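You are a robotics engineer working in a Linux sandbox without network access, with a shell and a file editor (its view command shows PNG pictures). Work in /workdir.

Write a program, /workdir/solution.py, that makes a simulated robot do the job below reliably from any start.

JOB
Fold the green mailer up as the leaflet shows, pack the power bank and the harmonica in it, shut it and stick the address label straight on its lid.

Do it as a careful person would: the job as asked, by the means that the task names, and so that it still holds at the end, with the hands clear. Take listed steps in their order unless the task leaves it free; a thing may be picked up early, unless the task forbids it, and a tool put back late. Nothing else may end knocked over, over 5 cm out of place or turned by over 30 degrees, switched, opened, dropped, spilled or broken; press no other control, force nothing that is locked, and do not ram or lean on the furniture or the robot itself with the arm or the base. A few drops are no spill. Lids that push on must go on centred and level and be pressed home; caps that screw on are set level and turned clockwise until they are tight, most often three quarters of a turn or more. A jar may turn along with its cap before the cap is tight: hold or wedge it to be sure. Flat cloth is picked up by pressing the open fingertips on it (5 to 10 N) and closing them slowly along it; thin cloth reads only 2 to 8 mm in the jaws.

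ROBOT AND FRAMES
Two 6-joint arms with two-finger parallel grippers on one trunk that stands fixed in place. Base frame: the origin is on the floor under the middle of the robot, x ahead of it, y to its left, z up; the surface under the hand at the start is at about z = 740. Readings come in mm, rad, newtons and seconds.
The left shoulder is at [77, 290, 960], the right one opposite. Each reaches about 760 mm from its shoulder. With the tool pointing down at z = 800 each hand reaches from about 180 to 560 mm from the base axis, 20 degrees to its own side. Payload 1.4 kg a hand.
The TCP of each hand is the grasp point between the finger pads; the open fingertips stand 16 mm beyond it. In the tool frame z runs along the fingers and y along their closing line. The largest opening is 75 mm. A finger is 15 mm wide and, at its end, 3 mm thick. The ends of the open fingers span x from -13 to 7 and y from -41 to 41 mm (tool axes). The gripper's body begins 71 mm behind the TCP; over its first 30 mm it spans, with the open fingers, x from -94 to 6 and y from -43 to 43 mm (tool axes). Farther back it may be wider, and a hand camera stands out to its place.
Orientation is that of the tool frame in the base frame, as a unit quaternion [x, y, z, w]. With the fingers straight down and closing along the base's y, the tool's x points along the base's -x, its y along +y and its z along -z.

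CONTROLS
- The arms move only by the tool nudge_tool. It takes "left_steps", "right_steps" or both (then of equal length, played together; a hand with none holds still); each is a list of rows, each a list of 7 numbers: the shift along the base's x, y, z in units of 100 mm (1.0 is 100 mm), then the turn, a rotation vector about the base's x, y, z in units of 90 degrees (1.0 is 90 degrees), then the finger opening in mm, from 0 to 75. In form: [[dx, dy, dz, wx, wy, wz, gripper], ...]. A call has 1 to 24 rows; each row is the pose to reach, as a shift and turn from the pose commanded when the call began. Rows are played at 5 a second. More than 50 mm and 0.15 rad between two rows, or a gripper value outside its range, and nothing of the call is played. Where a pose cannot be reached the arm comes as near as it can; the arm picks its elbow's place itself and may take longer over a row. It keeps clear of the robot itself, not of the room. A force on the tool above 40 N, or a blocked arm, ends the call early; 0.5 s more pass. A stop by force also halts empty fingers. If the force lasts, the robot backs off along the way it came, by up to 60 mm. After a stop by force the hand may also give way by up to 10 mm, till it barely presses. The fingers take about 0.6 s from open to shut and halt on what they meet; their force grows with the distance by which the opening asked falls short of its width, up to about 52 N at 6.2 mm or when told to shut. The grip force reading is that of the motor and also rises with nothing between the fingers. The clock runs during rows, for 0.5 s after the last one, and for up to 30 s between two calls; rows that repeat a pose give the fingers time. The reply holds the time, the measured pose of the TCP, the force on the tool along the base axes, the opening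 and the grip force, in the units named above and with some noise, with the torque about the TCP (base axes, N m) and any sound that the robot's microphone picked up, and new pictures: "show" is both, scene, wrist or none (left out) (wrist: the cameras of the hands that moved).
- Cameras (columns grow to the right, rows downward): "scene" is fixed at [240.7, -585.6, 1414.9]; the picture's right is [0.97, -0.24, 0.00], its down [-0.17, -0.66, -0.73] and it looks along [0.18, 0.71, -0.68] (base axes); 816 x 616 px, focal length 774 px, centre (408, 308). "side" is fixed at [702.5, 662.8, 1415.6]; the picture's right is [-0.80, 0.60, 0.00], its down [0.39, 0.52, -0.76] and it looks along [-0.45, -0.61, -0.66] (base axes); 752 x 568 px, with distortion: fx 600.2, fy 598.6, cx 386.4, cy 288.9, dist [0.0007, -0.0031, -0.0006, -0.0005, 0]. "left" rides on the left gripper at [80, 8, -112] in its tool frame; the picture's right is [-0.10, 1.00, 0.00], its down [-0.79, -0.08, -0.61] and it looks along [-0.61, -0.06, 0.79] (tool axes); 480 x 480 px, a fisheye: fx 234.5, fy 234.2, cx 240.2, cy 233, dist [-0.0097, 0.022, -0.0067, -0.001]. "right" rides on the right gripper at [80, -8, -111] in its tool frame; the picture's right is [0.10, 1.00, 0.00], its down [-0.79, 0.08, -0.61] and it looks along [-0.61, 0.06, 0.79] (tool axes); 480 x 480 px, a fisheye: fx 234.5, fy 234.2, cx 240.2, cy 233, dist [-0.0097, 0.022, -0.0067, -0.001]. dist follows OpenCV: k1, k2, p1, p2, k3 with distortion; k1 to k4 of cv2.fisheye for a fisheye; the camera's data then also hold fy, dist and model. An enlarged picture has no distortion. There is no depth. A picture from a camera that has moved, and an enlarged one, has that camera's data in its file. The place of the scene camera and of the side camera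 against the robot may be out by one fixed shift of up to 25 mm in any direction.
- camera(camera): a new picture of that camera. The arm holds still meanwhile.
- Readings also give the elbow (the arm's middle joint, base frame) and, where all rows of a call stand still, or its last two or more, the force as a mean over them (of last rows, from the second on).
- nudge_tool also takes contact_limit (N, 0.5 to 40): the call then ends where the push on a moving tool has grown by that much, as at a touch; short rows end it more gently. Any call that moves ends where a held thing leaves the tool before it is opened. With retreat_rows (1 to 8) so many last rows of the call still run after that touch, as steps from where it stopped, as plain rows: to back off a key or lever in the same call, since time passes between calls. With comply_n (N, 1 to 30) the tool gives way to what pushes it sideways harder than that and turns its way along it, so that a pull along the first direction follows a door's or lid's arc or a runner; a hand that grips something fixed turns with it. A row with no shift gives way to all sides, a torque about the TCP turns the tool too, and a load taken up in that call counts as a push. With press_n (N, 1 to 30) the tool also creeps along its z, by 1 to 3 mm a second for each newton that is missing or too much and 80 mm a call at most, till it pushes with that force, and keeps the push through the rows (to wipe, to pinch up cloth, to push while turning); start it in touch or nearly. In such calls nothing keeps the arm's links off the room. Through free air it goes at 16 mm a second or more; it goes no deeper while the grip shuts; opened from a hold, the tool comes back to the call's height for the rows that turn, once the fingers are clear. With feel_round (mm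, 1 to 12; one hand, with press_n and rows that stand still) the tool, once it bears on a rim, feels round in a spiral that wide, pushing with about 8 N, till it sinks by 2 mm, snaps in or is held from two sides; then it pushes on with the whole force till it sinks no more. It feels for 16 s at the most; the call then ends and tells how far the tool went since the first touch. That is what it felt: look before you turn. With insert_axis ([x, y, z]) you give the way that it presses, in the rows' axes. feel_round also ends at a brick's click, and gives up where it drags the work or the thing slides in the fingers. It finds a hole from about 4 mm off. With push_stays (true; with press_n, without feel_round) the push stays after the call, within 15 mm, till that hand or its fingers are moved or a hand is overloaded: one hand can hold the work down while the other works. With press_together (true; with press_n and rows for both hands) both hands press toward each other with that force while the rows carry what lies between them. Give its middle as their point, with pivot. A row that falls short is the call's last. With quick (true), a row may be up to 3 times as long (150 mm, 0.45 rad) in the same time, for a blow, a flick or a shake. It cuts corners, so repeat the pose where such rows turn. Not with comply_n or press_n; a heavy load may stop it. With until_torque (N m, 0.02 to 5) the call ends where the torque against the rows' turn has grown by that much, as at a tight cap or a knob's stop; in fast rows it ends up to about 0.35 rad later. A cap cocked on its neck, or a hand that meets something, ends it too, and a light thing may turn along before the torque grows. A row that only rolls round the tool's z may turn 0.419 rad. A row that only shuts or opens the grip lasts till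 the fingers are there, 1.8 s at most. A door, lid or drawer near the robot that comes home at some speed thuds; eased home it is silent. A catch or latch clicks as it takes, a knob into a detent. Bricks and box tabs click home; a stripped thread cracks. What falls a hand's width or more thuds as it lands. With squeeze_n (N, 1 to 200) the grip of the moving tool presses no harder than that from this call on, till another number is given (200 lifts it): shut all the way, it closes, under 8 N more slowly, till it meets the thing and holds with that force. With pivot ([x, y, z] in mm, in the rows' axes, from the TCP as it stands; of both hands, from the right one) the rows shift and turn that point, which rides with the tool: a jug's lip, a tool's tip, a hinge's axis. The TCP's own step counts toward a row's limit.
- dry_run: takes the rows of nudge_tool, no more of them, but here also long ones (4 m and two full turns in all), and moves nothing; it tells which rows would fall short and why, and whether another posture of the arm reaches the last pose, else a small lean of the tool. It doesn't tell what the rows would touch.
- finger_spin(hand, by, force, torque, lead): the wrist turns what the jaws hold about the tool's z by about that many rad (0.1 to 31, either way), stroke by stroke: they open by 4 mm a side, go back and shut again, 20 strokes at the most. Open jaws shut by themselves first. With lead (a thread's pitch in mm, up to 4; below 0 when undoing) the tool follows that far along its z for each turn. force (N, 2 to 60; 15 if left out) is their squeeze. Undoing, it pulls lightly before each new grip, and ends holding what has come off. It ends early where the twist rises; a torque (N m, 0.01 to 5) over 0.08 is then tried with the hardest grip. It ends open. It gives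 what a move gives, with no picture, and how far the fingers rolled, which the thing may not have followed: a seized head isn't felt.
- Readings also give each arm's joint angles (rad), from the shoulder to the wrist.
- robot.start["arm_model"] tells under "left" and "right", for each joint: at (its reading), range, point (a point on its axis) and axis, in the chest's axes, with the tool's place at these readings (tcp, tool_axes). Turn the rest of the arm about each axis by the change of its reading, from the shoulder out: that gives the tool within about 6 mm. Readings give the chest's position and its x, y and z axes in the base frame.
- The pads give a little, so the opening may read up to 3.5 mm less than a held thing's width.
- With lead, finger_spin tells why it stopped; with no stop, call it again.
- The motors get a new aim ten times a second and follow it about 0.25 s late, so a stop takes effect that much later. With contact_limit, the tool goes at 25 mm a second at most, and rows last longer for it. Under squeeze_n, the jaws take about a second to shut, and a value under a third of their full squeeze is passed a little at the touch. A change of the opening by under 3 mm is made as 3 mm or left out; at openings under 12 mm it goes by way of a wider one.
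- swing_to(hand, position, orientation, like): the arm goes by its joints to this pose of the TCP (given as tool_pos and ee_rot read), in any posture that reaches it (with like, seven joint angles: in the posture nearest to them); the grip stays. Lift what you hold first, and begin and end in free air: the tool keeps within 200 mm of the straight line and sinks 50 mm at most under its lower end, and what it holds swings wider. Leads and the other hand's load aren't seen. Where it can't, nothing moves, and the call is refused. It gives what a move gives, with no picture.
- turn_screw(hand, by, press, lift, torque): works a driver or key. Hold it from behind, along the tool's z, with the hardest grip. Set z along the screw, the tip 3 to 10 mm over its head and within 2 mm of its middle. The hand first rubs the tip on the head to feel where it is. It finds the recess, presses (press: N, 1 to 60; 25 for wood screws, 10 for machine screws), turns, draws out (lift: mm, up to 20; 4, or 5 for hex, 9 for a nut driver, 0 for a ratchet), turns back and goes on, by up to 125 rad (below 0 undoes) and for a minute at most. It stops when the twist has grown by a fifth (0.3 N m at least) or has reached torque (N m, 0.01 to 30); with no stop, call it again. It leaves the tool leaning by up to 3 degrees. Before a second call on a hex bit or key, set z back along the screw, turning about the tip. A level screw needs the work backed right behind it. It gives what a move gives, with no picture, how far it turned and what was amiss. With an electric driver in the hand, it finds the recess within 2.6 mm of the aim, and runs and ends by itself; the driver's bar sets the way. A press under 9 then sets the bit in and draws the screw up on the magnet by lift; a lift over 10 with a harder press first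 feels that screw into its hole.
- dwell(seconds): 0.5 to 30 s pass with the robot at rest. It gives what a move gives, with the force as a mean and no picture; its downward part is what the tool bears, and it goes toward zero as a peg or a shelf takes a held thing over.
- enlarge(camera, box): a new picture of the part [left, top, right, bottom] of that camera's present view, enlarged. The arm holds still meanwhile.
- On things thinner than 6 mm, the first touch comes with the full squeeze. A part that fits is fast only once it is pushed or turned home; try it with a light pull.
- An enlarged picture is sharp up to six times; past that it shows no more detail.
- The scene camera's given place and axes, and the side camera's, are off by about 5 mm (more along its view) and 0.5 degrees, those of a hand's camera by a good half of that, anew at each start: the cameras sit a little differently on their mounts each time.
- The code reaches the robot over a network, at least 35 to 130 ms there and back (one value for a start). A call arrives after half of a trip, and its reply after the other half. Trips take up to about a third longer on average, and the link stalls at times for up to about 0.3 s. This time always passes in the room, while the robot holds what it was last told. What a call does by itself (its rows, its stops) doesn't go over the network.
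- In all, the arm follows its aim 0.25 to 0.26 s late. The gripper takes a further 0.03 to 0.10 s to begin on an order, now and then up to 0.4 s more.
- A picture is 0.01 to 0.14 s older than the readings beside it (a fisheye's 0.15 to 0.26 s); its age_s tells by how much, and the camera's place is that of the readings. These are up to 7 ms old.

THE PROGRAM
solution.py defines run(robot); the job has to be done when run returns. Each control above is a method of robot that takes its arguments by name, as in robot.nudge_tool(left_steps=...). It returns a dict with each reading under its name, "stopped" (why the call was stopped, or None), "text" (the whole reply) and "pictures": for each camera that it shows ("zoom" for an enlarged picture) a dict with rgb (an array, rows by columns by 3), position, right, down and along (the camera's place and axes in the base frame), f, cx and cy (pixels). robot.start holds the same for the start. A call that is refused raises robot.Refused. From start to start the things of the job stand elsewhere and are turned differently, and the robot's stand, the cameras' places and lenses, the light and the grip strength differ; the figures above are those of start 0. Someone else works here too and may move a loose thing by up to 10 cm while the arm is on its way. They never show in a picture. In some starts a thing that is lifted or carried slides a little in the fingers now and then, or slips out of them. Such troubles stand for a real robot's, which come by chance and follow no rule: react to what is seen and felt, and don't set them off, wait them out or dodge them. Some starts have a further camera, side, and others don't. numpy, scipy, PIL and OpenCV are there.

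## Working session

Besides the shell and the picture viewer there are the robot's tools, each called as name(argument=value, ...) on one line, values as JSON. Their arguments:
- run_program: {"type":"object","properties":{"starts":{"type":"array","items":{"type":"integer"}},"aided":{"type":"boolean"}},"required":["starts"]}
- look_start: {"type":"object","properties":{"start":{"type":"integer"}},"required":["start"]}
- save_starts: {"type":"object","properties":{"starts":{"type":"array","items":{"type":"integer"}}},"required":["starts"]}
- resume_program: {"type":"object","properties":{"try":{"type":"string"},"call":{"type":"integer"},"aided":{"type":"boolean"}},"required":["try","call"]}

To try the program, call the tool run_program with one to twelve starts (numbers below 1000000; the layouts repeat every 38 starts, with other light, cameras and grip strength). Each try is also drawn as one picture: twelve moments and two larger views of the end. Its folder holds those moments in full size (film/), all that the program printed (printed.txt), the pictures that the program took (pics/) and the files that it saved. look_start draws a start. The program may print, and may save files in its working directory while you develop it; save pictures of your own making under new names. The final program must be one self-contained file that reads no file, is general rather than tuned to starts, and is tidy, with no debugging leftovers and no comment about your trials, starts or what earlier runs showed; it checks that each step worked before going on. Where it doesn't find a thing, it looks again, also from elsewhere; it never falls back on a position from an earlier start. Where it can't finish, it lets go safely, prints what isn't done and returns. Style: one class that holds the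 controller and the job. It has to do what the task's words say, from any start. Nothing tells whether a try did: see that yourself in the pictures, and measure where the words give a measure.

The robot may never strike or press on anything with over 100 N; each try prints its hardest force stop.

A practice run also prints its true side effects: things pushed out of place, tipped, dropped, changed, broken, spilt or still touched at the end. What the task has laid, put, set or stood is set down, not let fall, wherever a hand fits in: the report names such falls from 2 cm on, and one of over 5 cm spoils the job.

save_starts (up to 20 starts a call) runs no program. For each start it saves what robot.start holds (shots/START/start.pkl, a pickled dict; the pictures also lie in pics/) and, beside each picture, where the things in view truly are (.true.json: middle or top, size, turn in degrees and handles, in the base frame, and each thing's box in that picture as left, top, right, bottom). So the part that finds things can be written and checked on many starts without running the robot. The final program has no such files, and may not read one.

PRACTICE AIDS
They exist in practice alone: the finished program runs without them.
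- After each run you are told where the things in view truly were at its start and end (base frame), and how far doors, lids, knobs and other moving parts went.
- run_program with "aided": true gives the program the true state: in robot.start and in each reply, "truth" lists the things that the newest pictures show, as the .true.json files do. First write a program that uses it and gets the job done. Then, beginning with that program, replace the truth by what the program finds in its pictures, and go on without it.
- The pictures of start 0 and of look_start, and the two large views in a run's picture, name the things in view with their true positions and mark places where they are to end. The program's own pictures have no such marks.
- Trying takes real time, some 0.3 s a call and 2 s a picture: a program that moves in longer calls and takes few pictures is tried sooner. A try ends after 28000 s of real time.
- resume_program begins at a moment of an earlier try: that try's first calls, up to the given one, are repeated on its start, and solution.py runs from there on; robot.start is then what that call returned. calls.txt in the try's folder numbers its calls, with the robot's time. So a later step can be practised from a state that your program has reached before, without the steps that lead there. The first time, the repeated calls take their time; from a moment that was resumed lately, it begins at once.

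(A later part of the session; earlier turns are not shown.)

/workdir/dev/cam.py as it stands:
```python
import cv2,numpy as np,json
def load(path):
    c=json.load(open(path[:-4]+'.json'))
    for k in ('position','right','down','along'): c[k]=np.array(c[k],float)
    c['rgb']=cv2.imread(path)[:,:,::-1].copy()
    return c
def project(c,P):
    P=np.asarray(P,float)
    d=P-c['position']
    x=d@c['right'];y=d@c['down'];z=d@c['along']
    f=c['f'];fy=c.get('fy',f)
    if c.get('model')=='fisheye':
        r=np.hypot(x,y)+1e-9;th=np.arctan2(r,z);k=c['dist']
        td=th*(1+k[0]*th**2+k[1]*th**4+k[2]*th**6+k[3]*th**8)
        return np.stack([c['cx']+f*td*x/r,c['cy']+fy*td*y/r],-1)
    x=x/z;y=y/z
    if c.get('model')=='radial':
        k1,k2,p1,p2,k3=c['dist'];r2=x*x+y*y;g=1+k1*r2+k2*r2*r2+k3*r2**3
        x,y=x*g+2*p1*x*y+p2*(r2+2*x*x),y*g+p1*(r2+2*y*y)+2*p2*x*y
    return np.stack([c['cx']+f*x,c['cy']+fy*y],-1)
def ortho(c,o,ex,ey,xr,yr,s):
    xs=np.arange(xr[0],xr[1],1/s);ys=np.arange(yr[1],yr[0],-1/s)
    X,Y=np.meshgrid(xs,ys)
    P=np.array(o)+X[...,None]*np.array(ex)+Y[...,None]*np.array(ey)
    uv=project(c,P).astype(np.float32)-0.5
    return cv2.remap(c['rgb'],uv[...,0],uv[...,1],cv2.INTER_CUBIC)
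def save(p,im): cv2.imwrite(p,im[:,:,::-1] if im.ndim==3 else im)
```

View /workdir/view/a.png

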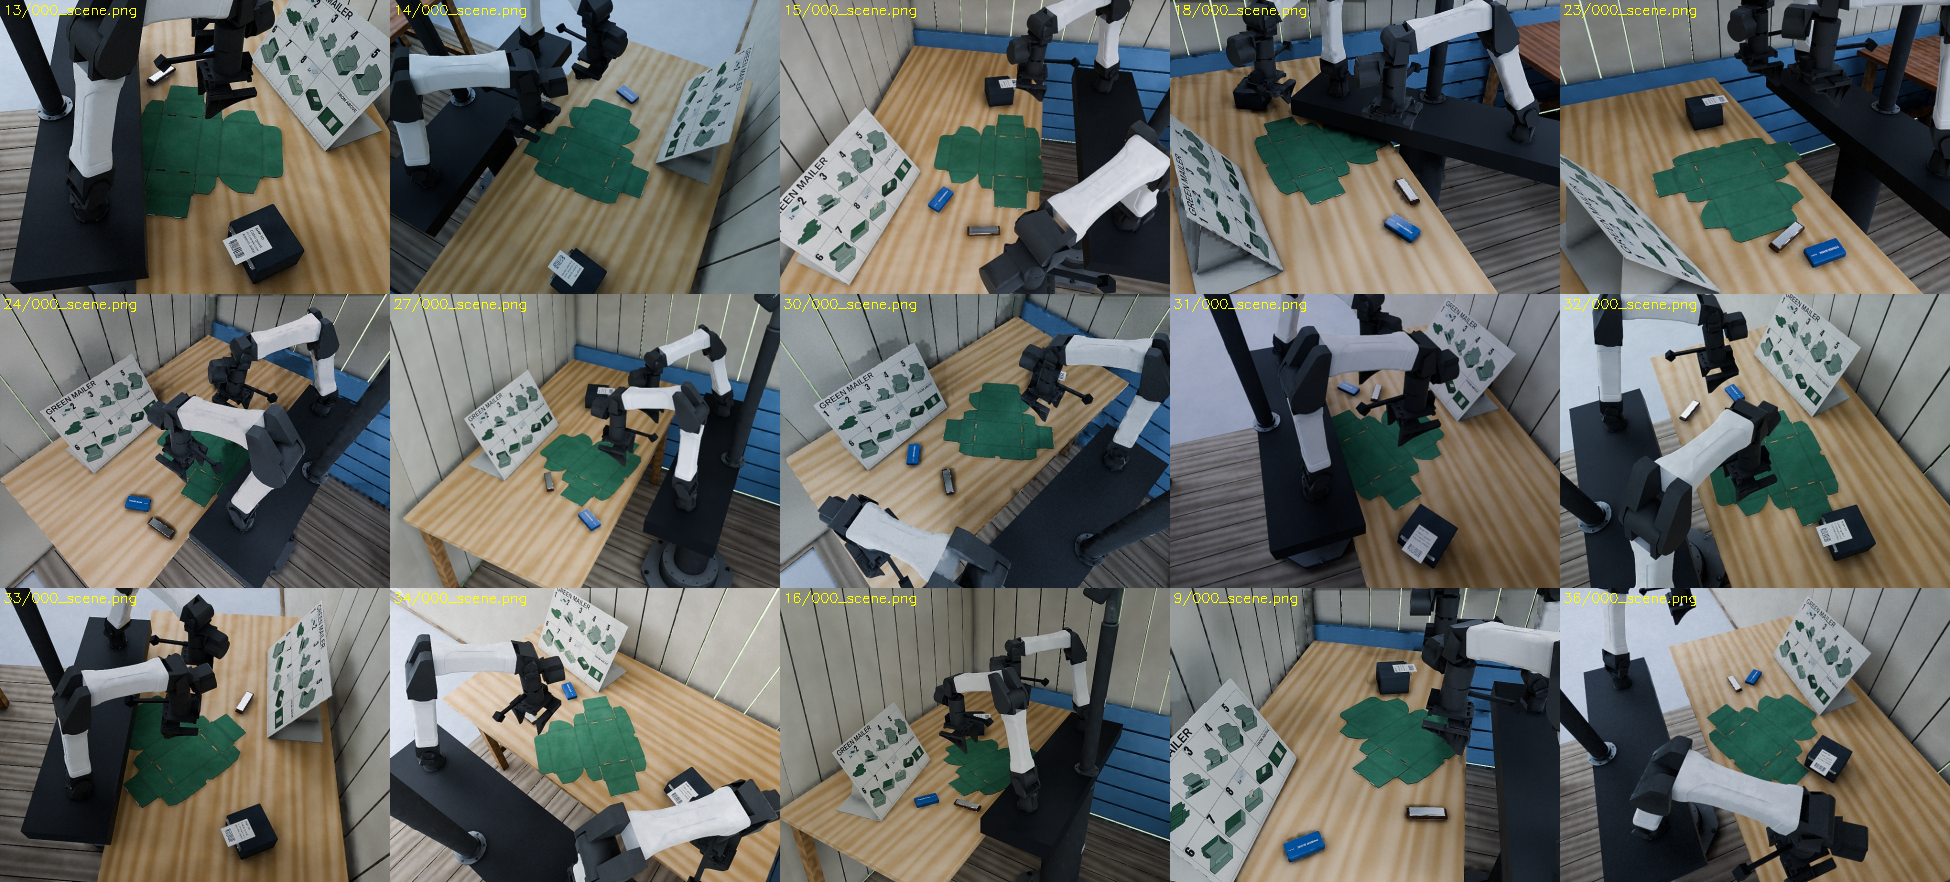

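```bash
cd /workdir
cat > dev/core.py <<'E'
"""Folds the green mailer, packs it, shuts it and labels it."""
import cv2
import numpy as np
from scipy.ndimage import map_coordinates
from scipy.spatial.transform import Rotation

HANDS = ("left", "right")
DEG = np.pi / 180
UP = np.array([0.0, 0.0, 1.0])
TABLE = 740.0
CARD = 3.0
JOINTS = [0, 1, 3, 4, 5, 6]
TIP = np.array([1.0, 0.0, 16.0])

# An arm's errors: joint zeros, backlash, sag, shift and turn of its foot, shift and turn of its camera.
ARM_MEAN = np.r_[0, 0, 0.7, 0, 0, 0, 0.15, 0.1, 0.03, 0.15, 0.13, 0.18, 0.05, -0.27, 0.85, 0.35,
                 0, 0, -1.5, 0, -0.75, 0, np.zeros(6)]
ARM_SPREAD = np.r_[0.6, 1, 1, 3.5, 2, 2.5, [0.04] * 6, 0.04, 0.08, 0.25, 0.25,
                   14, 8, 5, 0.7, 0.6, 0.3, 3, 3, 3, 0.25, 0.25, 0.25]
FRICTION = np.array([0.33, 1.35, 0.9, 1.15, 1.05, 0.88]) * DEG
STIFFNESS = np.array([80.0, 80.0, 80.0, 10.0, 10.0, 10.0]) * 1000


def mirrored(points):
    return [(-x, y) for x, y in points[::-1]]


def blank_panels():
    """The flat blank: name -> (parent, point on the hinge, hinge axis, outline, numbers of the cut edges)."""
    notch = [(5, -108.7), (8.7, -112.5), (10, -117.8), (99.9, -117.8), (99.9, -58.9)]
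    tuck = [(88, 231.2), (88, 266), (84.3, 275.7), (78, 282.6), (67, 286.3)]
    panels = {
        "base": (None, (0, 0), (1, 0), [(103.3, -58.9), (103.3, 58.9), (-103.3, 58.9), (-103.3, -58.9)], []),
        "front": ("base", (0, -58.9), (-1, 0), mirrored(notch) + [(0, -107.5)] + notch, [1, 8]),
        "back": ("base", (0, 58.9), (1, 0), [(99.9, 58.9), (99.9, 116.7), (-99.9, 116.7), (-99.9, 58.9)], []),
        "lid": ("back", (0, 116.7), (1, 0), [(92.1, 116.7), (92.1, 231.2), (-92.1, 231.2), (-92.1, 116.7)], []),
        "tuck": ("lid", (0, 231.2), (1, 0), tuck + mirrored(tuck), range(9)),
    }
    ear = [(99.9, 62.7), (153, 62.7), (156.2, 66), (156.2, 99.7), (132, 113.6), (99.9, 116.1)]
    wing = [(92.1, 120), (101, 122.7), (112.6, 129.8), (123.2, 140), (133.4, 154.2), (142.1, 170.5),
            (142.1, 209.8), (92.1, 227.8)]
    sides = {
        "front ear": ("front", 99.9, [(x, -y) for x, y in ear[::-1]], range(5)),
        "back ear": ("back", 99.9, ear, range(5)),
        "outer": ("base", 103.3, [(103.3, -61), (161.2, -61), (161.2, 61), (103.3, 61)], [0, 2]),
        "top": ("outer", 161.2, [(161.2, -57.3), (168.1, -57), (168.1, 57), (161.2, 57.3)], []),
        "inner": ("top", 168.1, [(168.1, -57), (226.1, -53.7), (226.1, 53.7), (168.1, 57)], range(3)),
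        "wing": ("lid", 92.1, wing, range(7)),
    }
    for side, sign in (("right", 1), ("left", -1)):
        for name, (parent, x, outline, cut) in sides.items():
            parent = f"{side} {parent}" if parent in sides else parent
            if sign < 0:
                outline, cut = mirrored(outline), [len(outline) - 2 - k for k in cut]
            panels[f"{side} {name}"] = (parent, (sign * x, 0), (0, -sign), outline, cut)
    return {name: (parent, np.array([*point, 0.0]), np.array([*axis, 0.0]), np.array(outline, float), list(cut))
            for name, (parent, point, axis, outline, cut) in panels.items()}


PANELS = blank_panels()
NAMES = list(PANELS)
ARM_AT = {"left": slice(0, 28), "right": slice(28, 56)}
BOX_AT = slice(56, 59)
FOLD_AT = {name: 58 + k for k, name in enumerate(NAMES) if k}
STATES = 58 + len(NAMES)


class Unfinished(Exception):
    """A step that could not be done."""


def unit(v):
    v = np.asarray(v, float)
    return v / np.maximum(np.linalg.norm(v, axis=-1, keepdims=True), 1e-12)


def skew(v):
    return np.array([[0, -v[2], v[1]], [v[2], 0, -v[0]], [-v[1], v[0], 0]])


def turn(vector):
    angle = np.sqrt(np.dot(vector, vector))
    if angle < 1e-12:
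        return np.eye(3)
    k = skew(np.asarray(vector) / angle)
    return np.eye(3) + np.sin(angle) * k + (1 - np.cos(angle)) * k @ k


def turn_of(matrix):
    return cv2.Rodrigues(np.ascontiguousarray(matrix))[0].ravel()


def frame(position=(0, 0, 0), axes=np.eye(3)):
    t = np.eye(4)
    t[:3, :3], t[:3, 3] = axes, position
    return t


def hinge(point, vector):
    r = turn(vector)
    return frame(point - r @ point, r)


def inverse(t):
    return frame(-t[:3, :3].T @ t[:3, 3], t[:3, :3].T)


def apply(t, points):
    return np.asarray(points, float) @ t[:3, :3].T + t[:3, 3]


def blend(a, b, share):
    """The pose that lies the given share of the way from a to b."""
    return frame(a[:3, 3] + share * (b[:3, 3] - a[:3, 3]), turn(share * turn_of(b[:3, :3] @ a[:3, :3].T)) @ a[:3, :3])


def hold_at(point, heading, lean_x=0.0, lean_y=0.0):
    """A fingertip pose: the camera side faces the heading, and the wrist leans toward +x and +y (degrees)."""
    c, s = np.cos(heading * DEG), np.sin(heading * DEG)
    down = np.array([[c, s, 0], [s, -c, 0], [0, 0, -1.0]])
    return frame(point, turn(np.array([-lean_y, lean_x, 0]) * DEG) @ down)


def project(lens, local):
    """Pixels (centres at whole numbers) of points given in the camera's axes."""
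    x, y, z = local[..., 0], local[..., 1], local[..., 2]
    if lens.get("model") == "fisheye":
        radius = np.hypot(x, y) + 1e-9
        angle = np.arctan2(radius, z)
        scale = angle * np.polyval([*lens["dist"][::-1], 1], angle ** 2) / radius
    else:
        scale = 1 / np.maximum(z, 1e-3)
    return np.stack([lens["cx"] + lens["f"] * scale * x, lens["cy"] + lens.get("fy", lens["f"]) * scale * y], -1) - 0.5


def sample(image, pixels):
    return map_coordinates(image, [pixels[..., 1], pixels[..., 0]], order=1, mode="constant", cval=np.nan)


def inside(outline, points):
    a, b = outline, np.roll(outline, -1, 0)
    x, y = points[..., 0, None], points[..., 1, None]
    rise = np.where(b[:, 1] == a[:, 1], 1e-9, b[:, 1] - a[:, 1])
    crossed = ((a[:, 1] > y) != (b[:, 1] > y)) & (x < a[:, 0] + (y - a[:, 1]) * (b[:, 0] - a[:, 0]) / rise)
    return crossed.sum(-1) % 2 == 1


class MailerJob:
    """The controller of both arms, the estimate of arms and mailer, and the steps of the job."""

    def __init__(self, robot):
        self.robot = robot
        self.reply = robot.start
        self.model, self.joints, self.command, self.aim, self.way = {}, {}, {}, {}, {}
        self.lag, self.lag_spread, self.grip, self.goal, self.mount = {}, {}, {}, {}, {}
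        chest = np.array(robot.start["chest position"])
        for hand in HANDS:
            m = robot.start["arm_model"][hand]
            axes = Rotation.from_matrix(np.array(m["tool_axes"]).T).as_matrix()
            self.model[hand] = dict(at=np.array(m["at"])[JOINTS], range=np.array(m["range"])[JOINTS],
                                    point=np.array(m["point"])[JOINTS] + chest, axis=unit(m["axis"])[JOINTS],
                                    tool=frame(np.array(m["tcp"]) + chest, axes))
            self.way[hand] = np.zeros(6)
            self.lag[hand] = np.stack([np.zeros(6), FRICTION], 1)
            self.lag_spread[hand] = np.array([np.diag([0.3 * f, 0.3 * f]) ** 2 for f in FRICTION])
            self.grip[hand] = robot.start[f"{hand}_opening"]
        self.state = np.r_[ARM_MEAN, ARM_MEAN, np.zeros(STATES - 56)]
        self.spread = np.diag(np.r_[ARM_SPREAD, ARM_SPREAD, 30, 30, 8, np.full(STATES - 59, 0.05)] ** 2)
        self.note(robot.start)
        for hand in HANDS:
            self.command[hand], self.aim[hand] = self.read_tool(hand), self.joints[hand]
            self.goal[hand] = self.tip(hand)

    # ---- the arms

    def chain(self, hand, q):
        """The tool's pose at these joint angles, and each joint's point and axis."""
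        m, t = self.model[hand], np.eye(4)
        points, axes = np.empty((6, 3)), np.empty((6, 3))
        for j in range(6):
            points[j], axes[j] = apply(t, m["point"][j]), t[:3, :3] @ m["axis"][j]
            t = t @ hinge(m["point"][j], m["axis"][j] * (q[j] - m["at"][j]))
        return t @ m["tool"], points, axes

    def solve(self, hand, pose, seed, margin=0.0):
        """Joint angles for a tool pose, and how far they miss it."""
        q, limits = np.array(seed, float), self.model[hand]["range"]
        weight = np.array([1, 1, 1, 100, 100, 100.0])
        for _ in range(40):
            t, points, axes = self.chain(hand, q)
            error = np.r_[pose[:3, 3] - t[:3, 3], turn_of(pose[:3, :3] @ t[:3, :3].T)] * weight
            if np.linalg.norm(error) < 0.02:
                break
            jacobian = np.vstack([np.cross(axes, t[:3, 3] - points).T, axes.T]) * weight[:, None]
            step = np.linalg.solve(jacobian.T @ jacobian + 9 * np.eye(6), jacobian.T @ error)
            step *= min(1, 0.4 / max(abs(step).max(), 1e-9))
            q = np.clip(q + step, limits[:, 0] + margin, limits[:, 1] - margin)
        return q, np.linalg.norm(error)

    def weight_torques(self, hand, q):
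        tool, points, axes = self.chain(hand, q)
        places = np.array([(points[1] + points[2]) / 2, (points[2] + points[3]) / 2, points[4],
                           apply(tool, [-44, 0, -120])])
        weights = np.outer([1.2, 1.0, 0.7, 0.7], -9.81 * UP)
        return np.array([np.cross(places[j:] - points[j + 1], weights[j:]).sum(0) @ axes[j + 1]
                         for j in range(4)]) / 1000

    def joint_errors(self, hand, q, way, state):
        c = state[ARM_AT[hand]]
        return (c[:6] - c[6:12] * way + np.r_[0, c[12:16] * self.weight_torques(hand, q), 0]) * DEG

    def foot(self, hand, state):
        c = state[ARM_AT[hand]]
        return frame(c[16:19]) @ hinge(self.model[hand]["point"][0], c[19:22] * DEG)

    def correction(self, hand, q, way, state):
        """What takes a pose as read to where it truly is."""
        true = self.chain(hand, q + self.joint_errors(hand, q, way, state))[0]
        return self.foot(hand, state) @ true @ inverse(self.chain(hand, q)[0])

    def read_tool(self, hand):
        return frame(self.reply[f"{hand}_tool_pos"], Rotation.from_quat(self.reply[f"{hand}_ee_rot"]).as_matrix())

    def tip(self, hand):
        """The true pose of the fingertips' end."""
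        fix = self.correction(hand, self.joints[hand], self.way[hand], self.state)
        return fix @ self.read_tool(hand) @ frame(TIP)

    def motors_for(self, hand, tip, seed):
        """The joint readings at which the fingertips truly have this pose, and by how much they miss it."""
        errors = self.joint_errors(hand, seed, 0, self.state)
        tool = inverse(self.foot(hand, self.state)) @ tip @ frame(-TIP)
        q, miss = self.solve(hand, tool, seed + errors, margin=-0.1)
        q = q - self.joint_errors(hand, q - errors, 0, self.state)
        limits = self.model[hand]["range"]
        beyond = np.maximum(np.maximum(limits[:, 0] + 0.03 - q, q - limits[:, 1] + 0.03), 0)
        return q, miss + 200 * beyond.sum()

    def note(self, reply):
        if "left_tool_pos" in reply:
            self.reply = reply
            for hand in HANDS:
                self.joints[hand] = np.array(reply[f"{hand}_joint angles"])[JOINTS]
        return reply

    def learn_lag(self, hand):
        """Updates how far each joint rests behind its aim, from a move through free air."""
        for j in np.nonzero(abs(self.way[hand]) > 0.99)[0]:
            row = np.array([1, self.way[hand][j]])
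            spread = self.lag_spread[hand][j] + np.diag([0.08, 0.04]) ** 2 * FRICTION[j] ** 2
            gain = spread @ row / (row @ spread @ row + (0.15 * FRICTION[j]) ** 2)
            surprise = self.aim[hand][j] - self.joints[hand][j] - row @ self.lag[hand][j]
            self.lag[hand][j] += gain * np.clip(surprise, -FRICTION[j], FRICTION[j])
            self.lag_spread[hand][j] = spread - np.outer(gain, row @ spread)

    def aims(self, hand, track):
        """The motors' aims and ways along a track of (fingertip pose, opening, push), with friction made up for."""
        q, way, result = self.joints[hand], self.way[hand], []
        limits = self.model[hand]["range"]
        for pose, opening, push in track:
            new, miss = self.motors_for(hand, pose, q)
            if miss > 8:
                raise Unfinished(f"the {hand} hand cannot reach {np.round(pose[:3, 3])}")
            way = np.clip(way + (new - q) / (0.1 * DEG), -1, 1)
            q = new
            aim = q + self.lag[hand][:, 0] + (self.lag[hand][:, 1] + self.state[ARM_AT[hand]][6:12] * DEG) * way
            if push is not None:
                tool, points, axes = self.chain(hand, q)
                aim = aim + np.cross(axes, apply(tool, TIP) - points) @ push / STIFFNESS
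            result.append((np.clip(aim, limits[:, 0] + 0.01, limits[:, 1] - 0.01), way, opening))
        return result

    def play(self, tracks, free=True, rest=1, **options):
        """Plays tracks of equal length for one or both hands."""
        hands = list(tracks)
        planned = {hand: self.aims(hand, tracks[hand]) for hand in hands}
        rows, last = [], {hand: self.aim[hand] for hand in hands}
        for k in range(len(planned[hands[0]])):
            parts = 1
            for hand in hands:
                a, b = self.chain(hand, last[hand])[0], self.chain(hand, planned[hand][k][0])[0]
                parts = max(parts, np.linalg.norm(b[:3, 3] - a[:3, 3]) / 42,
                            np.linalg.norm(turn_of(b[:3, :3] @ a[:3, :3].T)) / 0.13)
            for share in np.linspace(0, 1, int(np.ceil(parts)) + 1)[1:]:
                rows.append({hand: (last[hand] + share * (planned[hand][k][0] - last[hand]), *planned[hand][k][1:])
                             for hand in hands})
            last = {hand: planned[hand][k][0] for hand in hands}
        rows += rows[-1:] * rest
        for first in range(0, len(rows), 24):
            self.send(rows[first:first + 24], options)
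        for hand in hands:
            self.goal[hand] = tracks[hand][-1][0]
            if free:
                self.learn_lag(hand)

    def send(self, rows, options):
        steps = {}
        for hand in rows[0]:
            start, steps[f"{hand}_steps"] = self.command[hand], []
            for row in rows:
                pose = self.chain(hand, row[hand][0])[0]
                step = np.r_[(pose[:3, 3] - start[:3, 3]) / 100, turn_of(pose[:3, :3] @ start[:3, :3].T) / (np.pi / 2)]
                steps[f"{hand}_steps"].append([*map(float, step), float(row[hand][2])])
        reply = self.note(self.robot.nudge_tool(**steps, **options))
        for hand in rows[0]:
            self.aim[hand], self.way[hand], self.grip[hand] = rows[-1][hand]
            self.command[hand] = self.chain(hand, self.aim[hand])[0]
        extra = [line for line in reply["text"].split("\n") if not line.startswith(("left_", "right_", "t:", "chest", "left joints", "right joints", "truth"))]
        if reply["stopped"] or extra:
            print("NOTE", reply["t"], reply["stopped"], extra)

    def track(self, hand, poses, step, opening=None, push=None):
        """Even steps from the hand's last goal through the given poses."""
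        opening = self.grip[hand] if opening is None else opening
        result, last = [], self.goal[hand]
        for pose in poses:
            count = max(np.linalg.norm(pose[:3, 3] - last[:3, 3]) / step,
                        np.linalg.norm(turn_of(pose[:3, :3] @ last[:3, :3].T)) / min(0.12, step / 100), 1)
            result += [(blend(last, pose, s), opening, push) for s in np.linspace(0, 1, int(np.ceil(count)) + 1)[1:]]
            last = pose
        return result

    def move(self, hand, *poses, step=25.0, opening=None, push=None, free=True, rest=1, **options):
        self.play({hand: self.track(hand, poses, step, opening, push)}, free and push is None, rest, **options)

    def settle(self, hand, within=1.0):
        """Corrects what is left of the way to the goal."""
        for _ in range(3):
            if np.linalg.norm(self.tip(hand)[:3, 3] - self.goal[hand][:3, 3]) < within:
                break
            self.move(hand, self.goal[hand])

    def swing(self, hand, tip):
        """Goes to a pose in free air by the joints, which also makes the commanded pose known."""
        q, _ = self.motors_for(hand, tip, self.joints[hand])
        pose = self.chain(hand, q)[0]
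        before = self.joints[hand]
        self.note(self.robot.swing_to(hand=hand, position=pose[:3, 3].tolist(), like=np.insert(q, 2, 0).tolist(),
                                      orientation=Rotation.from_matrix(pose[:3, :3]).as_quat().tolist()))
        self.command[hand], self.aim[hand], self.goal[hand] = pose, q, tip
        self.way[hand] = np.clip((self.joints[hand] - before) / (0.1 * DEG), -1, 1)

    # ---- pictures

    def view_of(self, hand, picture):
        rgb = picture["rgb"].astype(np.float32)
        axes = Rotation.from_matrix(np.stack([picture["right"], picture["down"], picture["along"]], 1)).as_matrix()
        soft = cv2.GaussianBlur(rgb, (0, 0), 0.7)
        red, green, blue = cv2.split(soft)
        return dict(hand=hand, lens={k: v for k, v in picture.items() if k != "rgb"}, rgb=rgb,
                    read=frame(picture["position"], axes), joints=self.joints[hand], way=self.way[hand],
                    green=green - red, light=soft.mean(2),
                    card=((green - red > 0.2 * (green + red + 10)) & (green > 0.95 * blue)).astype(np.float32))

    def look(self, hand):
        return self.view_of(hand, self.robot.camera(camera=hand)["pictures"][hand])

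    def camera_pose(self, view, state):
        c = state[ARM_AT[view["hand"]]]
        fix = self.correction(view["hand"], view["joints"], view["way"], state)
        return fix @ view["read"] @ frame(c[22:25], turn(c[25:] * DEG))

    def camera_slopes(self, view, state):
        """How the camera shifts and turns (world axes) with each of its arm's errors."""
        hand, camera = view["hand"], self.camera_pose(view, state)
        _, points, axes = self.chain(hand, view["joints"] + self.joint_errors(hand, view["joints"], view["way"], state))
        place = camera[:3, 3]
        joints = np.vstack([np.cross(axes, place - apply(self.foot(hand, state), points)).T, axes.T]) * DEG
        foot = np.block([[np.eye(3), -skew(place - points[0]) * DEG], [np.zeros((3, 3)), np.eye(3) * DEG]])
        mount = np.kron(np.diag([1, DEG]), camera[:3, :3])
        return np.hstack([joints, -joints * view["way"], joints[:, 1:5] * self.weight_torques(hand, view["joints"]),
                          foot, mount])

    # ---- the mailer's model

    def box(self, state=None):
        """The mailer's frame: under the middle of its base, x to its right side, y toward its lid."""
        x, y, yaw = (self.state if state is None else state)[BOX_AT]
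        return frame([x, y, TABLE], turn(yaw * DEG * UP))

    def fold(self, name):
        return self.state[FOLD_AT[name]]

    def panel_frames(self, state):
        frames = {"base": self.box(state) @ frame(UP * CARD / 2)}
        for name, (parent, point, axis, _, _) in PANELS.items():
            if parent:
                frames[name] = frames[parent] @ hinge(point, axis * state[FOLD_AT[name]] * DEG)
        return frames

    def edge_points(self, frames, eye):
        """Points on the rims of the faces that the eye sees: place, outward direction, edge direction, panel."""
        result = []
        for k, (name, (_, _, _, outline, cut)) in enumerate(PANELS.items()):
            t = frames[name]
            face = np.sign(apply(inverse(t), eye)[2]) * CARD / 2
            for e in cut:
                a, b = outline[e], outline[e + 1]
                length = np.linalg.norm(b - a)
                if length < 8:
                    continue
                count, along = max(1, int((length - 4) / 5)), (b - a) / length
                for s in 2 + (length - 4) * (np.arange(count) + 0.5) / count:
                    result.append(np.r_[apply(t, [*(a + s * along), face]), t[:3, :2] @ [along[1], -along[0]],
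                                        t[:3, :2] @ along, k])
        result = np.array(result)
        return result[:, :3], result[:, 3:6], result[:, 6:9], result[:, 9].astype(int)

    def hidden(self, frames, eye, points, owners):
        result = np.zeros(len(points), bool)
        for k, name in enumerate(NAMES):
            back = inverse(frames[name])
            a, b = apply(back, eye), apply(back, points)
            share = a[2] / np.where(a[2] == b[:, 2], 1e-9, a[2] - b[:, 2])
            near = (share > 0) & (share < 1) & (owners != k)
            result[near] |= inside(PANELS[name][3], (a + share[near, None] * (b[near] - a))[:, :2])
        return result

    def find_edges(self, view, camera, frames, reach):
        """Seeks the mailer's edges within reach (pixels) of where they are expected."""
        eye, back = camera[:3, 3], inverse(camera)
        points, outward, along, owners = self.edge_points(frames, eye)
        pixel = project(view["lens"], apply(back, points))
        tangent = unit(project(view["lens"], apply(back, points + along)) - pixel)
        normal = np.stack([tangent[:, 1], -tangent[:, 0]], 1)
        normal *= np.sign(((project(view["lens"], apply(back, points + outward)) - pixel) * normal).sum(1))[:, None]
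        offsets = np.arange(-reach - 1, reach + 1.01, 0.5)
        profile = sample(view["green"], pixel[:, None] + offsets[:, None] * normal[:, None])
        drop = np.nan_to_num(profile[:, :-2] - profile[:, 2:])
        best = np.argmax(drop[:, 1:-1] * (1 - 0.3 * abs(offsets[2:-2]) / reach), 1) + 1
        a, b, c = (drop[np.arange(len(points)), best + k] for k in (-1, 0, 1))
        offset = offsets[best + 1] + 0.5 * np.clip(0.5 * (a - c) / np.minimum(a - 2 * b + c, -1e-6), -1, 1) - 0.2
        found = pixel + offset[:, None] * normal
        good = (b > 7) & (b >= np.maximum(a, c)) & (sample(view["card"], found - 2.5 * normal) > 0.5)
        good &= sample(view["light"], found + 3 * normal) > 45
        good &= ~self.hidden(frames, eye, points, owners)
        good &= ~self.hidden(frames, eye, points + 3 * outward, owners) & ~self.covered(frames, points + 3 * outward, owners)
        return points[good], owners[good], found[good], normal[good]

    def covered(self, frames, points, owners):
        result = np.zeros(len(points), bool)
        for k, name in enumerate(NAMES):
            local = apply(inverse(frames[name]), points)
            result |= (owners != k) & (abs(local[:, 2]) < 3) & inside(PANELS[name][3], local[:, :2])
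        return result

    def point_slopes(self, frames, points, owners):
        """How points of the panels move with the mailer's place and folds."""
        slopes = np.zeros((len(points), 3, STATES))
        slopes[:, 0, 56] = slopes[:, 1, 57] = 1
        slopes[:, :, 58] = np.cross(UP, points - frames["base"][:3, 3]) * DEG
        for k in np.unique(owners):
            name, mine = NAMES[k], owners == k
            while name != "base":
                parent, point, axis, _, _ = PANELS[name]
                t = frames[name]
                slopes[mine, :, FOLD_AT[name]] = np.cross(t[:3, :3] @ axis, points[mine] - apply(t, point)) * DEG
                name = parent
        return slopes

    def absorb(self, view, reaches=(8, 5, 3, 2.5, 2.5)):
        """Fits the estimate of the arm and the mailer to a picture. Returns the number of edge points that fit."""
        prior = np.r_[self.state, np.zeros(6)]
        information = np.zeros((STATES + 6, STATES + 6))
        information[:STATES, :STATES] = np.linalg.inv(self.spread)
        information[STATES:, STATES:] = np.diag(1 / np.array([0.5, 0.5, 0.5, 0.1 * DEG, 0.1 * DEG, 0.1 * DEG]) ** 2)
        x = prior.copy()

        def camera_at(x):
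            camera = self.camera_pose(view, x)
            return frame(camera[:3, 3] + x[-6:-3], turn(x[-3:]) @ camera[:3, :3])

        for reach in reaches:
            frames = self.panel_frames(x)
            points, owners, found, normal = self.find_edges(view, camera_at(x), frames, reach)
            if len(points) < 8:
                return 0
            flat = np.array([apply(inverse(frames[NAMES[k]]), p) for p, k in zip(points, owners)])
            for _ in range(3):
                frames, camera = self.panel_frames(x), camera_at(x)
                stack = np.array([frames[name] for name in NAMES])[owners]
                points = np.einsum("nij,nj->ni", stack[:, :3, :3], flat) + stack[:, :3, 3]
                misses = [((project(view["lens"], apply(inverse(camera), points + d)) - found) * normal).sum(1)
                          for d in np.vstack([np.zeros(3), np.eye(3) * 0.1])]
                miss, pull = misses[0], (np.array(misses[1:]) - misses[0]).T / 0.1
                by_camera = -np.hstack([pull, np.cross(points - camera[:3, 3], pull)])
                slopes = np.hstack([np.einsum("ni,nis->ns", pull, self.point_slopes(frames, points, owners)), by_camera])
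                slopes[:, ARM_AT[view["hand"]]] = by_camera @ self.camera_slopes(view, x)
                weight = 1 / (1 + (miss / max(0.5, reach / 5)) ** 2) / max(0.7, reach / 5) ** 2
                total = information + (slopes.T * weight) @ slopes
                x -= np.linalg.solve(total, (slopes.T * weight) @ miss + information @ (x - prior))
        self.state, self.spread = x[:STATES], np.linalg.inv(total)[:STATES, :STATES]
        view["camera"], view["edges"] = camera_at(x), (found, miss, owners)
        return int((abs(miss) < 1).sum())
E
cat > dev/t9.py <<'E'
import pickle,numpy as np,time
from core import *
np.set_printoptions(suppress=True,linewidth=200,precision=2,floatmode='fixed')
class R: pass
for run,box in(('007_start28',(442,-14,-88.8)),('007_start22',(433.3,-18.3,-84.7))):
    st,log=pickle.load(open(f'../runs/{run}/log.pkl','rb'))
    r=R();r.start=st;J=MailerJob(r);J.state[BOX_AT]=box
    J.spread[56:59,56:59]=np.diag([.1,.1,.01])
    n=0
    for k,L in enumerate(log):
        h=L['hand'];q0=J.joints[h];J.note(L);J.way[h]=np.clip(J.way[h]+(J.joints[h]-q0)/(0.3*DEG),-1,1)
        if L.get('pictures') and k%4==2:
            t0=time.time();p0=J.tip(h)
            g=J.absorb(J.view_of(h,L['pictures'][h]),(30,20,12,8,5,3,2.5,2.5) if k in(2,38) else (10,6,3,2.5))
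            print(h,k,g,J.tip(h)[:3,3]-p0[:3,3],round(time.time()-t0,2))
    print(J.state[:28],J.state[28:56],J.state[56:59],sep='\n')
E
cd dev; python3 t9.py
```

```text
left 2 73 [-1.33 -9.32 -3.56] 0.21
left 6 127 [ 0.54  0.04 -1.13] 0.11
left 10 108 [ 1.05 -1.67 -1.83] 0.1
left 14 106 [ 0.11 -1.62  2.25] 0.1
left 18 97 [ 0.41  0.12 -0.61] 0.1
left 22 86 [-0.62 -0.35 -0.19] 0.1
left 26 74 [-0.47  0.04  0.99] 0.09
left 30 87 [-0.41 -0.20  0.90] 0.1
right 38 102 [  0.64 -10.92  -0.77] 0.18
right 42 128 [-1.40  0.33 -0.09] 0.1
right 46 119 [-0.43 -0.77 -2.13] 0.1
right 50 81 [ 0.36  0.78 -0.34] 0.11
right 54 102 [ 0.25  0.19 -0.05] 0.11
right 58 107 [-0.82 -0.33 -0.44] 0.11
right 62 86 [-0.23  0.22 -0.04] 0.12
right 66 142 [-0.63  0.46 -1.18] 0.11
[ -0.40   0.69   0.59  -5.38   0.62  -2.69   0.10   0.12   0.02   0.17   0.18   0.23   0.07  -0.29   0.95   0.38 -25.17  -5.70   3.64   0.65  -0.79   0.11   0.33  -0.19   0.10  -0.07   0.04   0.06]
[ 0.03  0.27  0.67  2.12 -0.20  0.86  0.18  0.09  0.01  0.15  0.13  0.17  0.04 -0.25  0.91  0.29  6.80 -3.53 -5.61 -0.48 -1.31  0.01 -0.83  3.07 -1.17 -0.14 -0.11 -0.06]
[442.01 -13.99 -88.83]
left 2 96 [-3.82 11.37  5.16] 0.21
left 6 129 [ 2.03 -2.32 -3.43] 0.1
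left 10 137 [ 0.54  0.14 -2.30] 0.1
left 14 115 [ 0.03  0.20 -1.15] 0.1
left 18 111 [ 0.71  0.42 -0.85] 0.1
left 22 97 [-0.03 -0.25 -0.20] 0.09
left 26 107 [0.09 0.27 0.51] 0.1
left 30 102 [-0.26 -0.04  0.40] 0.11
right 38 94 [-5.65  2.48 -2.46] 0.19
right 42 135 [-0.46 -0.27  0.50] 0.1
right 46 127 [ 0.05 -1.18  0.52] 0.1
right 50 93 [ 0.25 -0.12 -0.36] 0.1
right 54 134 [ 1.93 -0.22  0.66] 0.1
right 58 129 [-0.61 -0.77  0.44] 0.1
right 62 97 [ 0.06  0.23 -0.08] 0.1
right 66 129 [-0.34  0.33 -0.73] 0.11
[ 0.09  0.36  0.99  2.40 -0.43 -0.97  0.14  0.17  0.02  0.16  0.15  0.22  0.05 -0.27  0.92  0.39 11.44  4.35 -0.48  0.19 -0.62 -0.03 -0.29 -0.44 -6.11 -0.31 -0.01  0.02]
[-0.11  0.00  0.47 -0.88 -0.49  1.36  0.17  0.07  0.02  0.14  0.15  0.17  0.06 -0.25  0.80  0.31 -8.24 -3.33 -2.97 -0.14 -0.90 -0.03  1.01 -2.02 -0.89 -0.05  0.09  0.07]
[433.30 -18.30 -84.69]
```

```bash
cd /workdir; cat > solution.py <<'E'
import sys,pickle,copy
sys.path.insert(0,'/workdir/dev')
from core import *
from devtools import *
def run(robot):
    J=MailerJob(robot);dev(J)
    b=truth(robot.start)['green mailer'];J.state[BOX_AT]=[*b['centre'][:2],b['yaw']]
    J.spread[56:59,56:59]=np.diag([.1,.1,.01])
    B=J.box()
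    park={'left':hold_at([280,330,950],170),'right':hold_at([280,-330,950],-170)}
    views=[]
    for h,s in(('left',1),('right',-1)):
        J.swing(h,park[h])
    for h,s in(('left',1),('right',-1)):
        for k,(x,y,z,hd,lx,ly,g) in enumerate([(400,60,880,170,0,0,75),(450,40,800,110,-20,10,75),(380,-20,790,200,-10,25,75),(520,20,800,150,-30,10,40),(330,100,790,90,10,-10,0),(350,120,800,200,10,0,0),(430,-60,790,130,-25,25,75)]):
            try: J.move(h,hold_at([x,s*y,z],s*hd,lx,s*ly),opening=g,rest=2)
            except Unfinished as e: print(e);continue
            v=J.look(h);p0=J.tip(h)
            n=J.absorb(v,(30,20,12,8,5,3,2.5,2.5) if k==0 else (10,6,3,2.5))
            print(h,n,'corr',J.tip(h)[:3,3]-p0[:3,3],'track',p0[:3,3]-J.goal[h][:3,3],'lag',J.lag[h].T.ravel()/DEG)
            v['opening']=J.reply[h+'_opening'];views.append(v)
        J.move(h,hold_at([380,s*100,900],s*170),park[h])
    pickle.dump((views,J.state),open('views.pkl','wb'))
    checkpoint(J,'cal')
E
cat > dev/devtools.py <<'E'
import pickle,numpy as np,os,glob
np.set_printoptions(suppress=True,linewidth=200,precision=1,floatmode='fixed')
def truth(reply): return {t['name']:t for t in reply.get('truth',[])}
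class Counter:
    def __init__(s,robot,n=0): s._r=robot;s.n=n;s.Refused=robot.Refused;s.start=robot.start;s.last=robot.start
    def __getattr__(s,name):
        f=getattr(s._r,name)
        def g(**k):
            r=f(**k);s.n+=1;s.last=r;return r
        return g
def dev(J,n=0): J.robot=Counter(J.robot,n)
def checkpoint(J,name):
    d={k:v for k,v in J.__dict__.items() if k!='robot' and not callable(v)}
    pickle.dump((J.robot.n,d),open(f'ck_{name}.pkl','wb'));print('checkpoint',name,'call',J.robot.n)
def restore(cls,robot,path):
    n,d=pickle.load(open(path,'rb'));J=cls.__new__(cls);J.__dict__.update(d);J.robot=Counter(robot,n);return J
SHORT={'front wall':'front','back wall':'back','tuck flap':'tuck'}
def folds(reply):
    out={}
    for t in reply.get('truth',[]):
        if 'now' in t:
            n=t['name'][13:];n=SHORT.get(n,n).replace(' wall top',' top').replace(' wall','').replace('lid wing','wing');out[n]=t['now']
    return out
def show(J,tag=''):
    r=J.robot.last;T=truth(r);b=T.get('green mailer',{})
    print(tag,f"#{J.robot.n}",b.get('centre'),b.get('yaw'),b.get('tilt'),{k.replace('right ','R').replace('left ','L'):v for k,v in folds(r).items() if abs(v)>0.5})
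E
```

```text
(no output)
```

run_program(starts=[28], aided=true)

```text
start 28: the program ran to its end; ended at 67 s after 32 calls; force stops 0; side effects: none; picture: runs/008_start28/film.png
truly, at the start (base frame, mm): green mailer middle [442.0, -14.0, 741.0], turned -89.0 degrees; power bank middle [601.0, 233.0, 749.0], turned -97.0 degrees; green mailer inside top [446.0, -14.0, 743.0], turned -89.0 degrees; harmonica middle [452.0, 264.0, 749.0], turned -114.0 degrees; address label middle [607.0, -338.0, 815.0], turned -122.0 degrees; green mailer right front ear middle [357.0, -141.0, 741.0], turned to -0.0 degrees (shut 90.0, open 0.0); green mailer front wall middle [354.0, -15.0, 741.0], turned to 0.0 degrees (shut 90.0, open 0.0); green mailer right outer wall middle [444.0, -146.0, 741.0], turned to -0.0 degrees (shut 90.0, open 0.0); green mailer right wall top middle [444.0, -179.0, 741.0], turned to 0.0 degrees (shut 90.0, open 0.0); green mailer right inner wall middle [445.0, -211.0, 741.0], turned to 0.0 degrees (shut 90.0, open 0.0); green mailer left front ear middle [353.0, 111.0, 741.0], turned to -0.0 degrees (shut 90.0, open 0.0); green mailer right back ear middle [530.0, -139.0, 741.0], turned to 0.0 degrees (shut 90.0, open 0.0); green mailer back wall middle [530.0, -13.0, 741.0], turned to -0.0 degrees (shut 90.0, open 0.0); green mailer left outer wall middle [440.0, 119.0, 741.0], turned to -0.0 degrees (shut 90.0, open 0.0); green mailer left wall top middle [439.0, 151.0, 741.0], turned to 0.0 degrees (shut 90.0, open 0.0); green mailer left back ear middle [526.0, 113.0, 741.0], turned to 0.0 degrees (shut 90.0, open 0.0)
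truly, at the end (base frame, mm): green mailer middle [442.0, -14.0, 741.0], turned -89.0 degrees; power bank middle [601.0, 233.0, 749.0], turned -97.0 degrees; green mailer inside top [446.0, -14.0, 743.0], turned -89.0 degrees; harmonica middle [452.0, 264.0, 749.0], turned -114.0 degrees; address label middle [607.0, -338.0, 815.0], turned -122.0 degrees; green mailer right front ear middle [357.0, -141.0, 741.0], turned to -0.0 degrees (shut 90.0, open 0.0); green mailer right inner wall middle [445.0, -211.0, 741.0], turned to 0.0 degrees (shut 90.0, open 0.0); green mailer left inner wall middle [438.0, 183.0, 741.0], turned to 0.0 degrees (shut 90.0, open 0.0); green mailer right wall top middle [444.0, -179.0, 741.0], turned to 0.0 degrees (shut 90.0, open 0.0); green mailer left front ear middle [353.0, 111.0, 741.0], turned to -0.0 degrees (shut 90.0, open 0.0); green mailer left wall top middle [439.0, 151.0, 741.0], turned to 0.0 degrees (shut 90.0, open 0.0); green mailer right outer wall middle [444.0, -146.0, 741.0], turned to -0.0 degrees (shut 90.0, open 0.0); green mailer left outer wall middle [440.0, 119.0, 741.0], turned to -0.0 degrees (shut 90.0, open 0.0); green mailer right back ear middle [530.0, -139.0, 741.0], turned to 0.0 degrees (shut 90.0, open 0.0); green mailer front wall middle [354.0, -15.0, 741.0], turned to 0.0 degrees (shut 90.0, open 0.0); green mailer left back ear middle [526.0, 113.0, 741.0], turned to 0.0 degrees (shut 90.0, open 0.0)
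truly, parts that move: green mailer right front ear turns from 90 (shut) to 0 (open) degrees: -0 at the start, -0 to -0 on the way, -0 at the end; green mailer front wall turns from 90 (shut) to 0 (open) degrees: 0 at the start, 0 to 0 on the way, 0 at the end; green mailer right outer wall turns from 90 (shut) to 0 (open) degrees: -0 at the start, -0 to -0 on the way, -0 at the end; green mailer right wall top turns from 90 (shut) to 0 (open) degrees: 0 at the start, 0 to 0 on the way, 0 at the end; green mailer right inner wall turns from 90 (shut) to 0 (open) degrees: 0 at the start, 0 to 0 on the way, 0 at the end; green mailer left front ear turns from 90 (shut) to 0 (open) degrees: -0 at the start, -0 to -0 on the way, -0 at the end; green mailer right back ear turns from 90 (shut) to 0 (open) degrees: 0 at the start, 0 to 0 on the way, 0 at the end; green mailer back wall turns from 90 (shut) to 0 (open) degrees: -0 at the start, -0 to -0 on the way, -0 at the end
left 97 corr [ -0.2 -11.4  -4.3] track [-1.9  0.7 -1.0] lag [-0.0  0.1 -0.3  0.0  0.1  0.1  0.3  1.5  1.2  1.2  1.0  1.0]
left 79 corr [0.1 0.6 0.3] track [-2.8  3.7 -7.2] lag [ 0.0 -0.2 -0.4 -0.1  0.0  0.0  0.3  1.8  1.1  1.3  1.0  1.0]
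left 94 corr [-1.1  0.6 -0.4] track [0.9 0.4 0.1] lag [ 0.0 -0.2 -0.4 -0.1 -0.1  0.0  0.3  1.8  1.1  1.3  1.1  1.0]
left 67 corr [ 0.3 -0.3 -0.2] track [ 0.9 -2.1  2.0] lag [-0.1 -0.2 -0.3 -0.2 -0.2 -0.0  0.4  1.8  1.0  1.4  1.0  1.1]
left 51 corr [-1.4  0.1  0.8] track [-0.2 -1.6  0.4] lag [-0.1 -0.2 -0.3 -0.2 -0.1  0.1  0.4  1.8  1.1  1.4  1.1  1.0]
left 74 corr [0.4 0.4 0.3] track [ 1.8  0.1 -0.5] lag [ 0.0 -0.2 -0.2 -0.1 -0.0  0.1  0.3  1.8  1.1  1.3  1.0  1.0]
left 62 corr [ 0.2 -0.0 -0.2] track [ 0.4 -0.1  0.7] lag [ 0.0 -0.2 -0.2 -0.1 -0.0  0.1  0.3  1.8  1.1  1.3  1.0  1.0]
right 101 corr [ 1.6 -7.8  0.3] track [-3.6  0.3 -0.3] lag [-0.0  0.3 -0.4  0.3  0.2 -0.1  0.3  1.7  1.3  1.4  0.8  0.8]
right 80 corr [-0.6 -0.8 -1.5] track [-0.8 -3.3 -4.8] lag [-0.0  0.0 -0.3  0.1  0.1 -0.0  0.3  2.0  1.4  1.6  0.9  0.8]
right 96 corr [-1.3  0.4 -1.8] track [-1.3 -1.7 -1.7] lag [-0.0  0.0 -0.4  0.0  0.1  0.1  0.3  2.0  1.4  1.7  0.9  0.9]
right 66 corr [ 0.3  0.7 -0.3] track [2.6 2.3 0.9] lag [-0.0 -0.1 -0.1  0.0 -0.0  0.0  0.4  1.9  1.1  1.7  0.9  0.9]
right 69 corr [-0.2  1.0 -0.1] track [-4.8 -3.5 -2.5] lag [-0.1 -0.3 -0.2 -0.2  0.0  0.0  0.3  1.8  1.1  1.5  0.9  0.9]
right 89 corr [-0.2  0.0  0.2] track [2.8 0.4 0.5] lag [-0.1 -0.2 -0.3  0.0  0.0 -0.1  0.3  1.7  1.0  1.4  0.9  0.8]
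right 71 corr [ 0.5 -0.3 -0.3] track [ 0.0 -0.3 -0.7] lag [-0.0 -0.3 -0.2 -0.0  0.1 -0.0  0.3  1.7  1.1  1.4  0.9  0.8]
checkpoint cal call 32
```

```bash
cd /workdir; cat runs/008*/printed.txt; tail -2 runs/008*/calls.txt
```

```text
left 97 corr [ -0.2 -11.4  -4.3] track [-1.9  0.7 -1.0] lag [-0.0  0.1 -0.3  0.0  0.1  0.1  0.3  1.5  1.2  1.2  1.0  1.0]
left 79 corr [0.1 0.6 0.3] track [-2.8  3.7 -7.2] lag [ 0.0 -0.2 -0.4 -0.1  0.0  0.0  0.3  1.8  1.1  1.3  1.0  1.0]
left 94 corr [-1.1  0.6 -0.4] track [0.9 0.4 0.1] lag [ 0.0 -0.2 -0.4 -0.1 -0.1  0.0  0.3  1.8  1.1  1.3  1.1  1.0]
left 67 corr [ 0.3 -0.3 -0.2] track [ 0.9 -2.1  2.0] lag [-0.1 -0.2 -0.3 -0.2 -0.2 -0.0  0.4  1.8  1.0  1.4  1.0  1.1]
left 51 corr [-1.4  0.1  0.8] track [-0.2 -1.6  0.4] lag [-0.1 -0.2 -0.3 -0.2 -0.1  0.1  0.4  1.8  1.1  1.4  1.1  1.0]
left 74 corr [0.4 0.4 0.3] track [ 1.8  0.1 -0.5] lag [ 0.0 -0.2 -0.2 -0.1 -0.0  0.1  0.3  1.8  1.1  1.3  1.0  1.0]
left 62 corr [ 0.2 -0.0 -0.2] track [ 0.4 -0.1  0.7] lag [ 0.0 -0.2 -0.2 -0.1 -0.0  0.1  0.3  1.8  1.1  1.3  1.0  1.0]
right 101 corr [ 1.6 -7.8  0.3] track [-3.6  0.3 -0.3] lag [-0.0  0.3 -0.4  0.3  0.2 -0.1  0.3  1.7  1.3  1.4  0.8  0.8]
right 80 corr [-0.6 -0.8 -1.5] track [-0.8 -3.3 -4.8] lag [-0.0  0.0 -0.3  0.1  0.1 -0.0  0.3  2.0  1.4  1.6  0.9  0.8]
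right 96 corr [-1.3  0.4 -1.8] track [-1.3 -1.7 -1.7] lag [-0.0  0.0 -0.4  0.0  0.1  0.1  0.3  2.0  1.4  1.7  0.9  0.9]
right 66 corr [ 0.3  0.7 -0.3] track [2.6 2.3 0.9] lag [-0.0 -0.1 -0.1  0.0 -0.0  0.0  0.4  1.9  1.1  1.7  0.9  0.9]
right 69 corr [-0.2  1.0 -0.1] track [-4.8 -3.5 -2.5] lag [-0.1 -0.3 -0.2 -0.2  0.0  0.0  0.3  1.8  1.1  1.5  0.9  0.9]
right 89 corr [-0.2  0.0  0.2] track [2.8 0.4 0.5] lag [-0.1 -0.2 -0.3  0.0  0.0 -0.1  0.3  1.7  1.0  1.4  0.9  0.8]
right 71 corr [ 0.5 -0.3 -0.3] track [ 0.0 -0.3 -0.7] lag [-0.0 -0.3 -0.2 -0.0  0.1 -0.0  0.3  1.7  1.1  1.4  0.9  0.8]
checkpoint cal call 32
31 61.8 s camera
32 67.1 s nudge_tool
```

```bash
cd /workdir/dev; cat > t10.py <<'E'
import pickle,numpy as np
from core import *
from cam import save
views,state=pickle.load(open('../runs/008_start28/views.pkl','rb'))
class R: pass
r=R();r.start=pickle.load(open('../shots/28/start.pkl','rb'));J=MailerJob(r)
ims=[]
for i in(1,4,9,12):
    v=views[i];h=v['hand'];g=v['opening']
    tool=J.correction(h,v['joints'],v['way'],state)@J.chain(h,v['joints'])[0]
    M=inverse(J.camera_pose(v,state))@tool
    S=5;x0,y0=160,190
    im=cv2.resize((255*(v['rgb']/255)**.6).astype(np.uint8)[y0:y0+100,x0:x0+170],None,fx=S,fy=S,interpolation=cv2.INTER_CUBIC)
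    for sg in(1,-1):
        for P in([(7,0,-19),(7,0,16),(7,2,16),(7,3,10),(7,7,-10),(7,27,-54)],[(7,0,16),(-5,0,16),(-11,0,9),(-31,0,-13)]):
            P=np.array(P,float);P[:,1]=sg*(P[:,1]+g/2)
            u=(project(v['lens'],apply(M,P))-[x0,y0]+.5)*S-.5
            cv2.polylines(im,[np.int32(u*8)],False,(255,0,0),1,cv2.LINE_AA,3)
    ims.append(im)
save('../view/a.png',np.vstack([np.hstack(ims[:2]),np.hstack(ims[2:])]))
E
python3 t10.py
```

```text
(no output)
```

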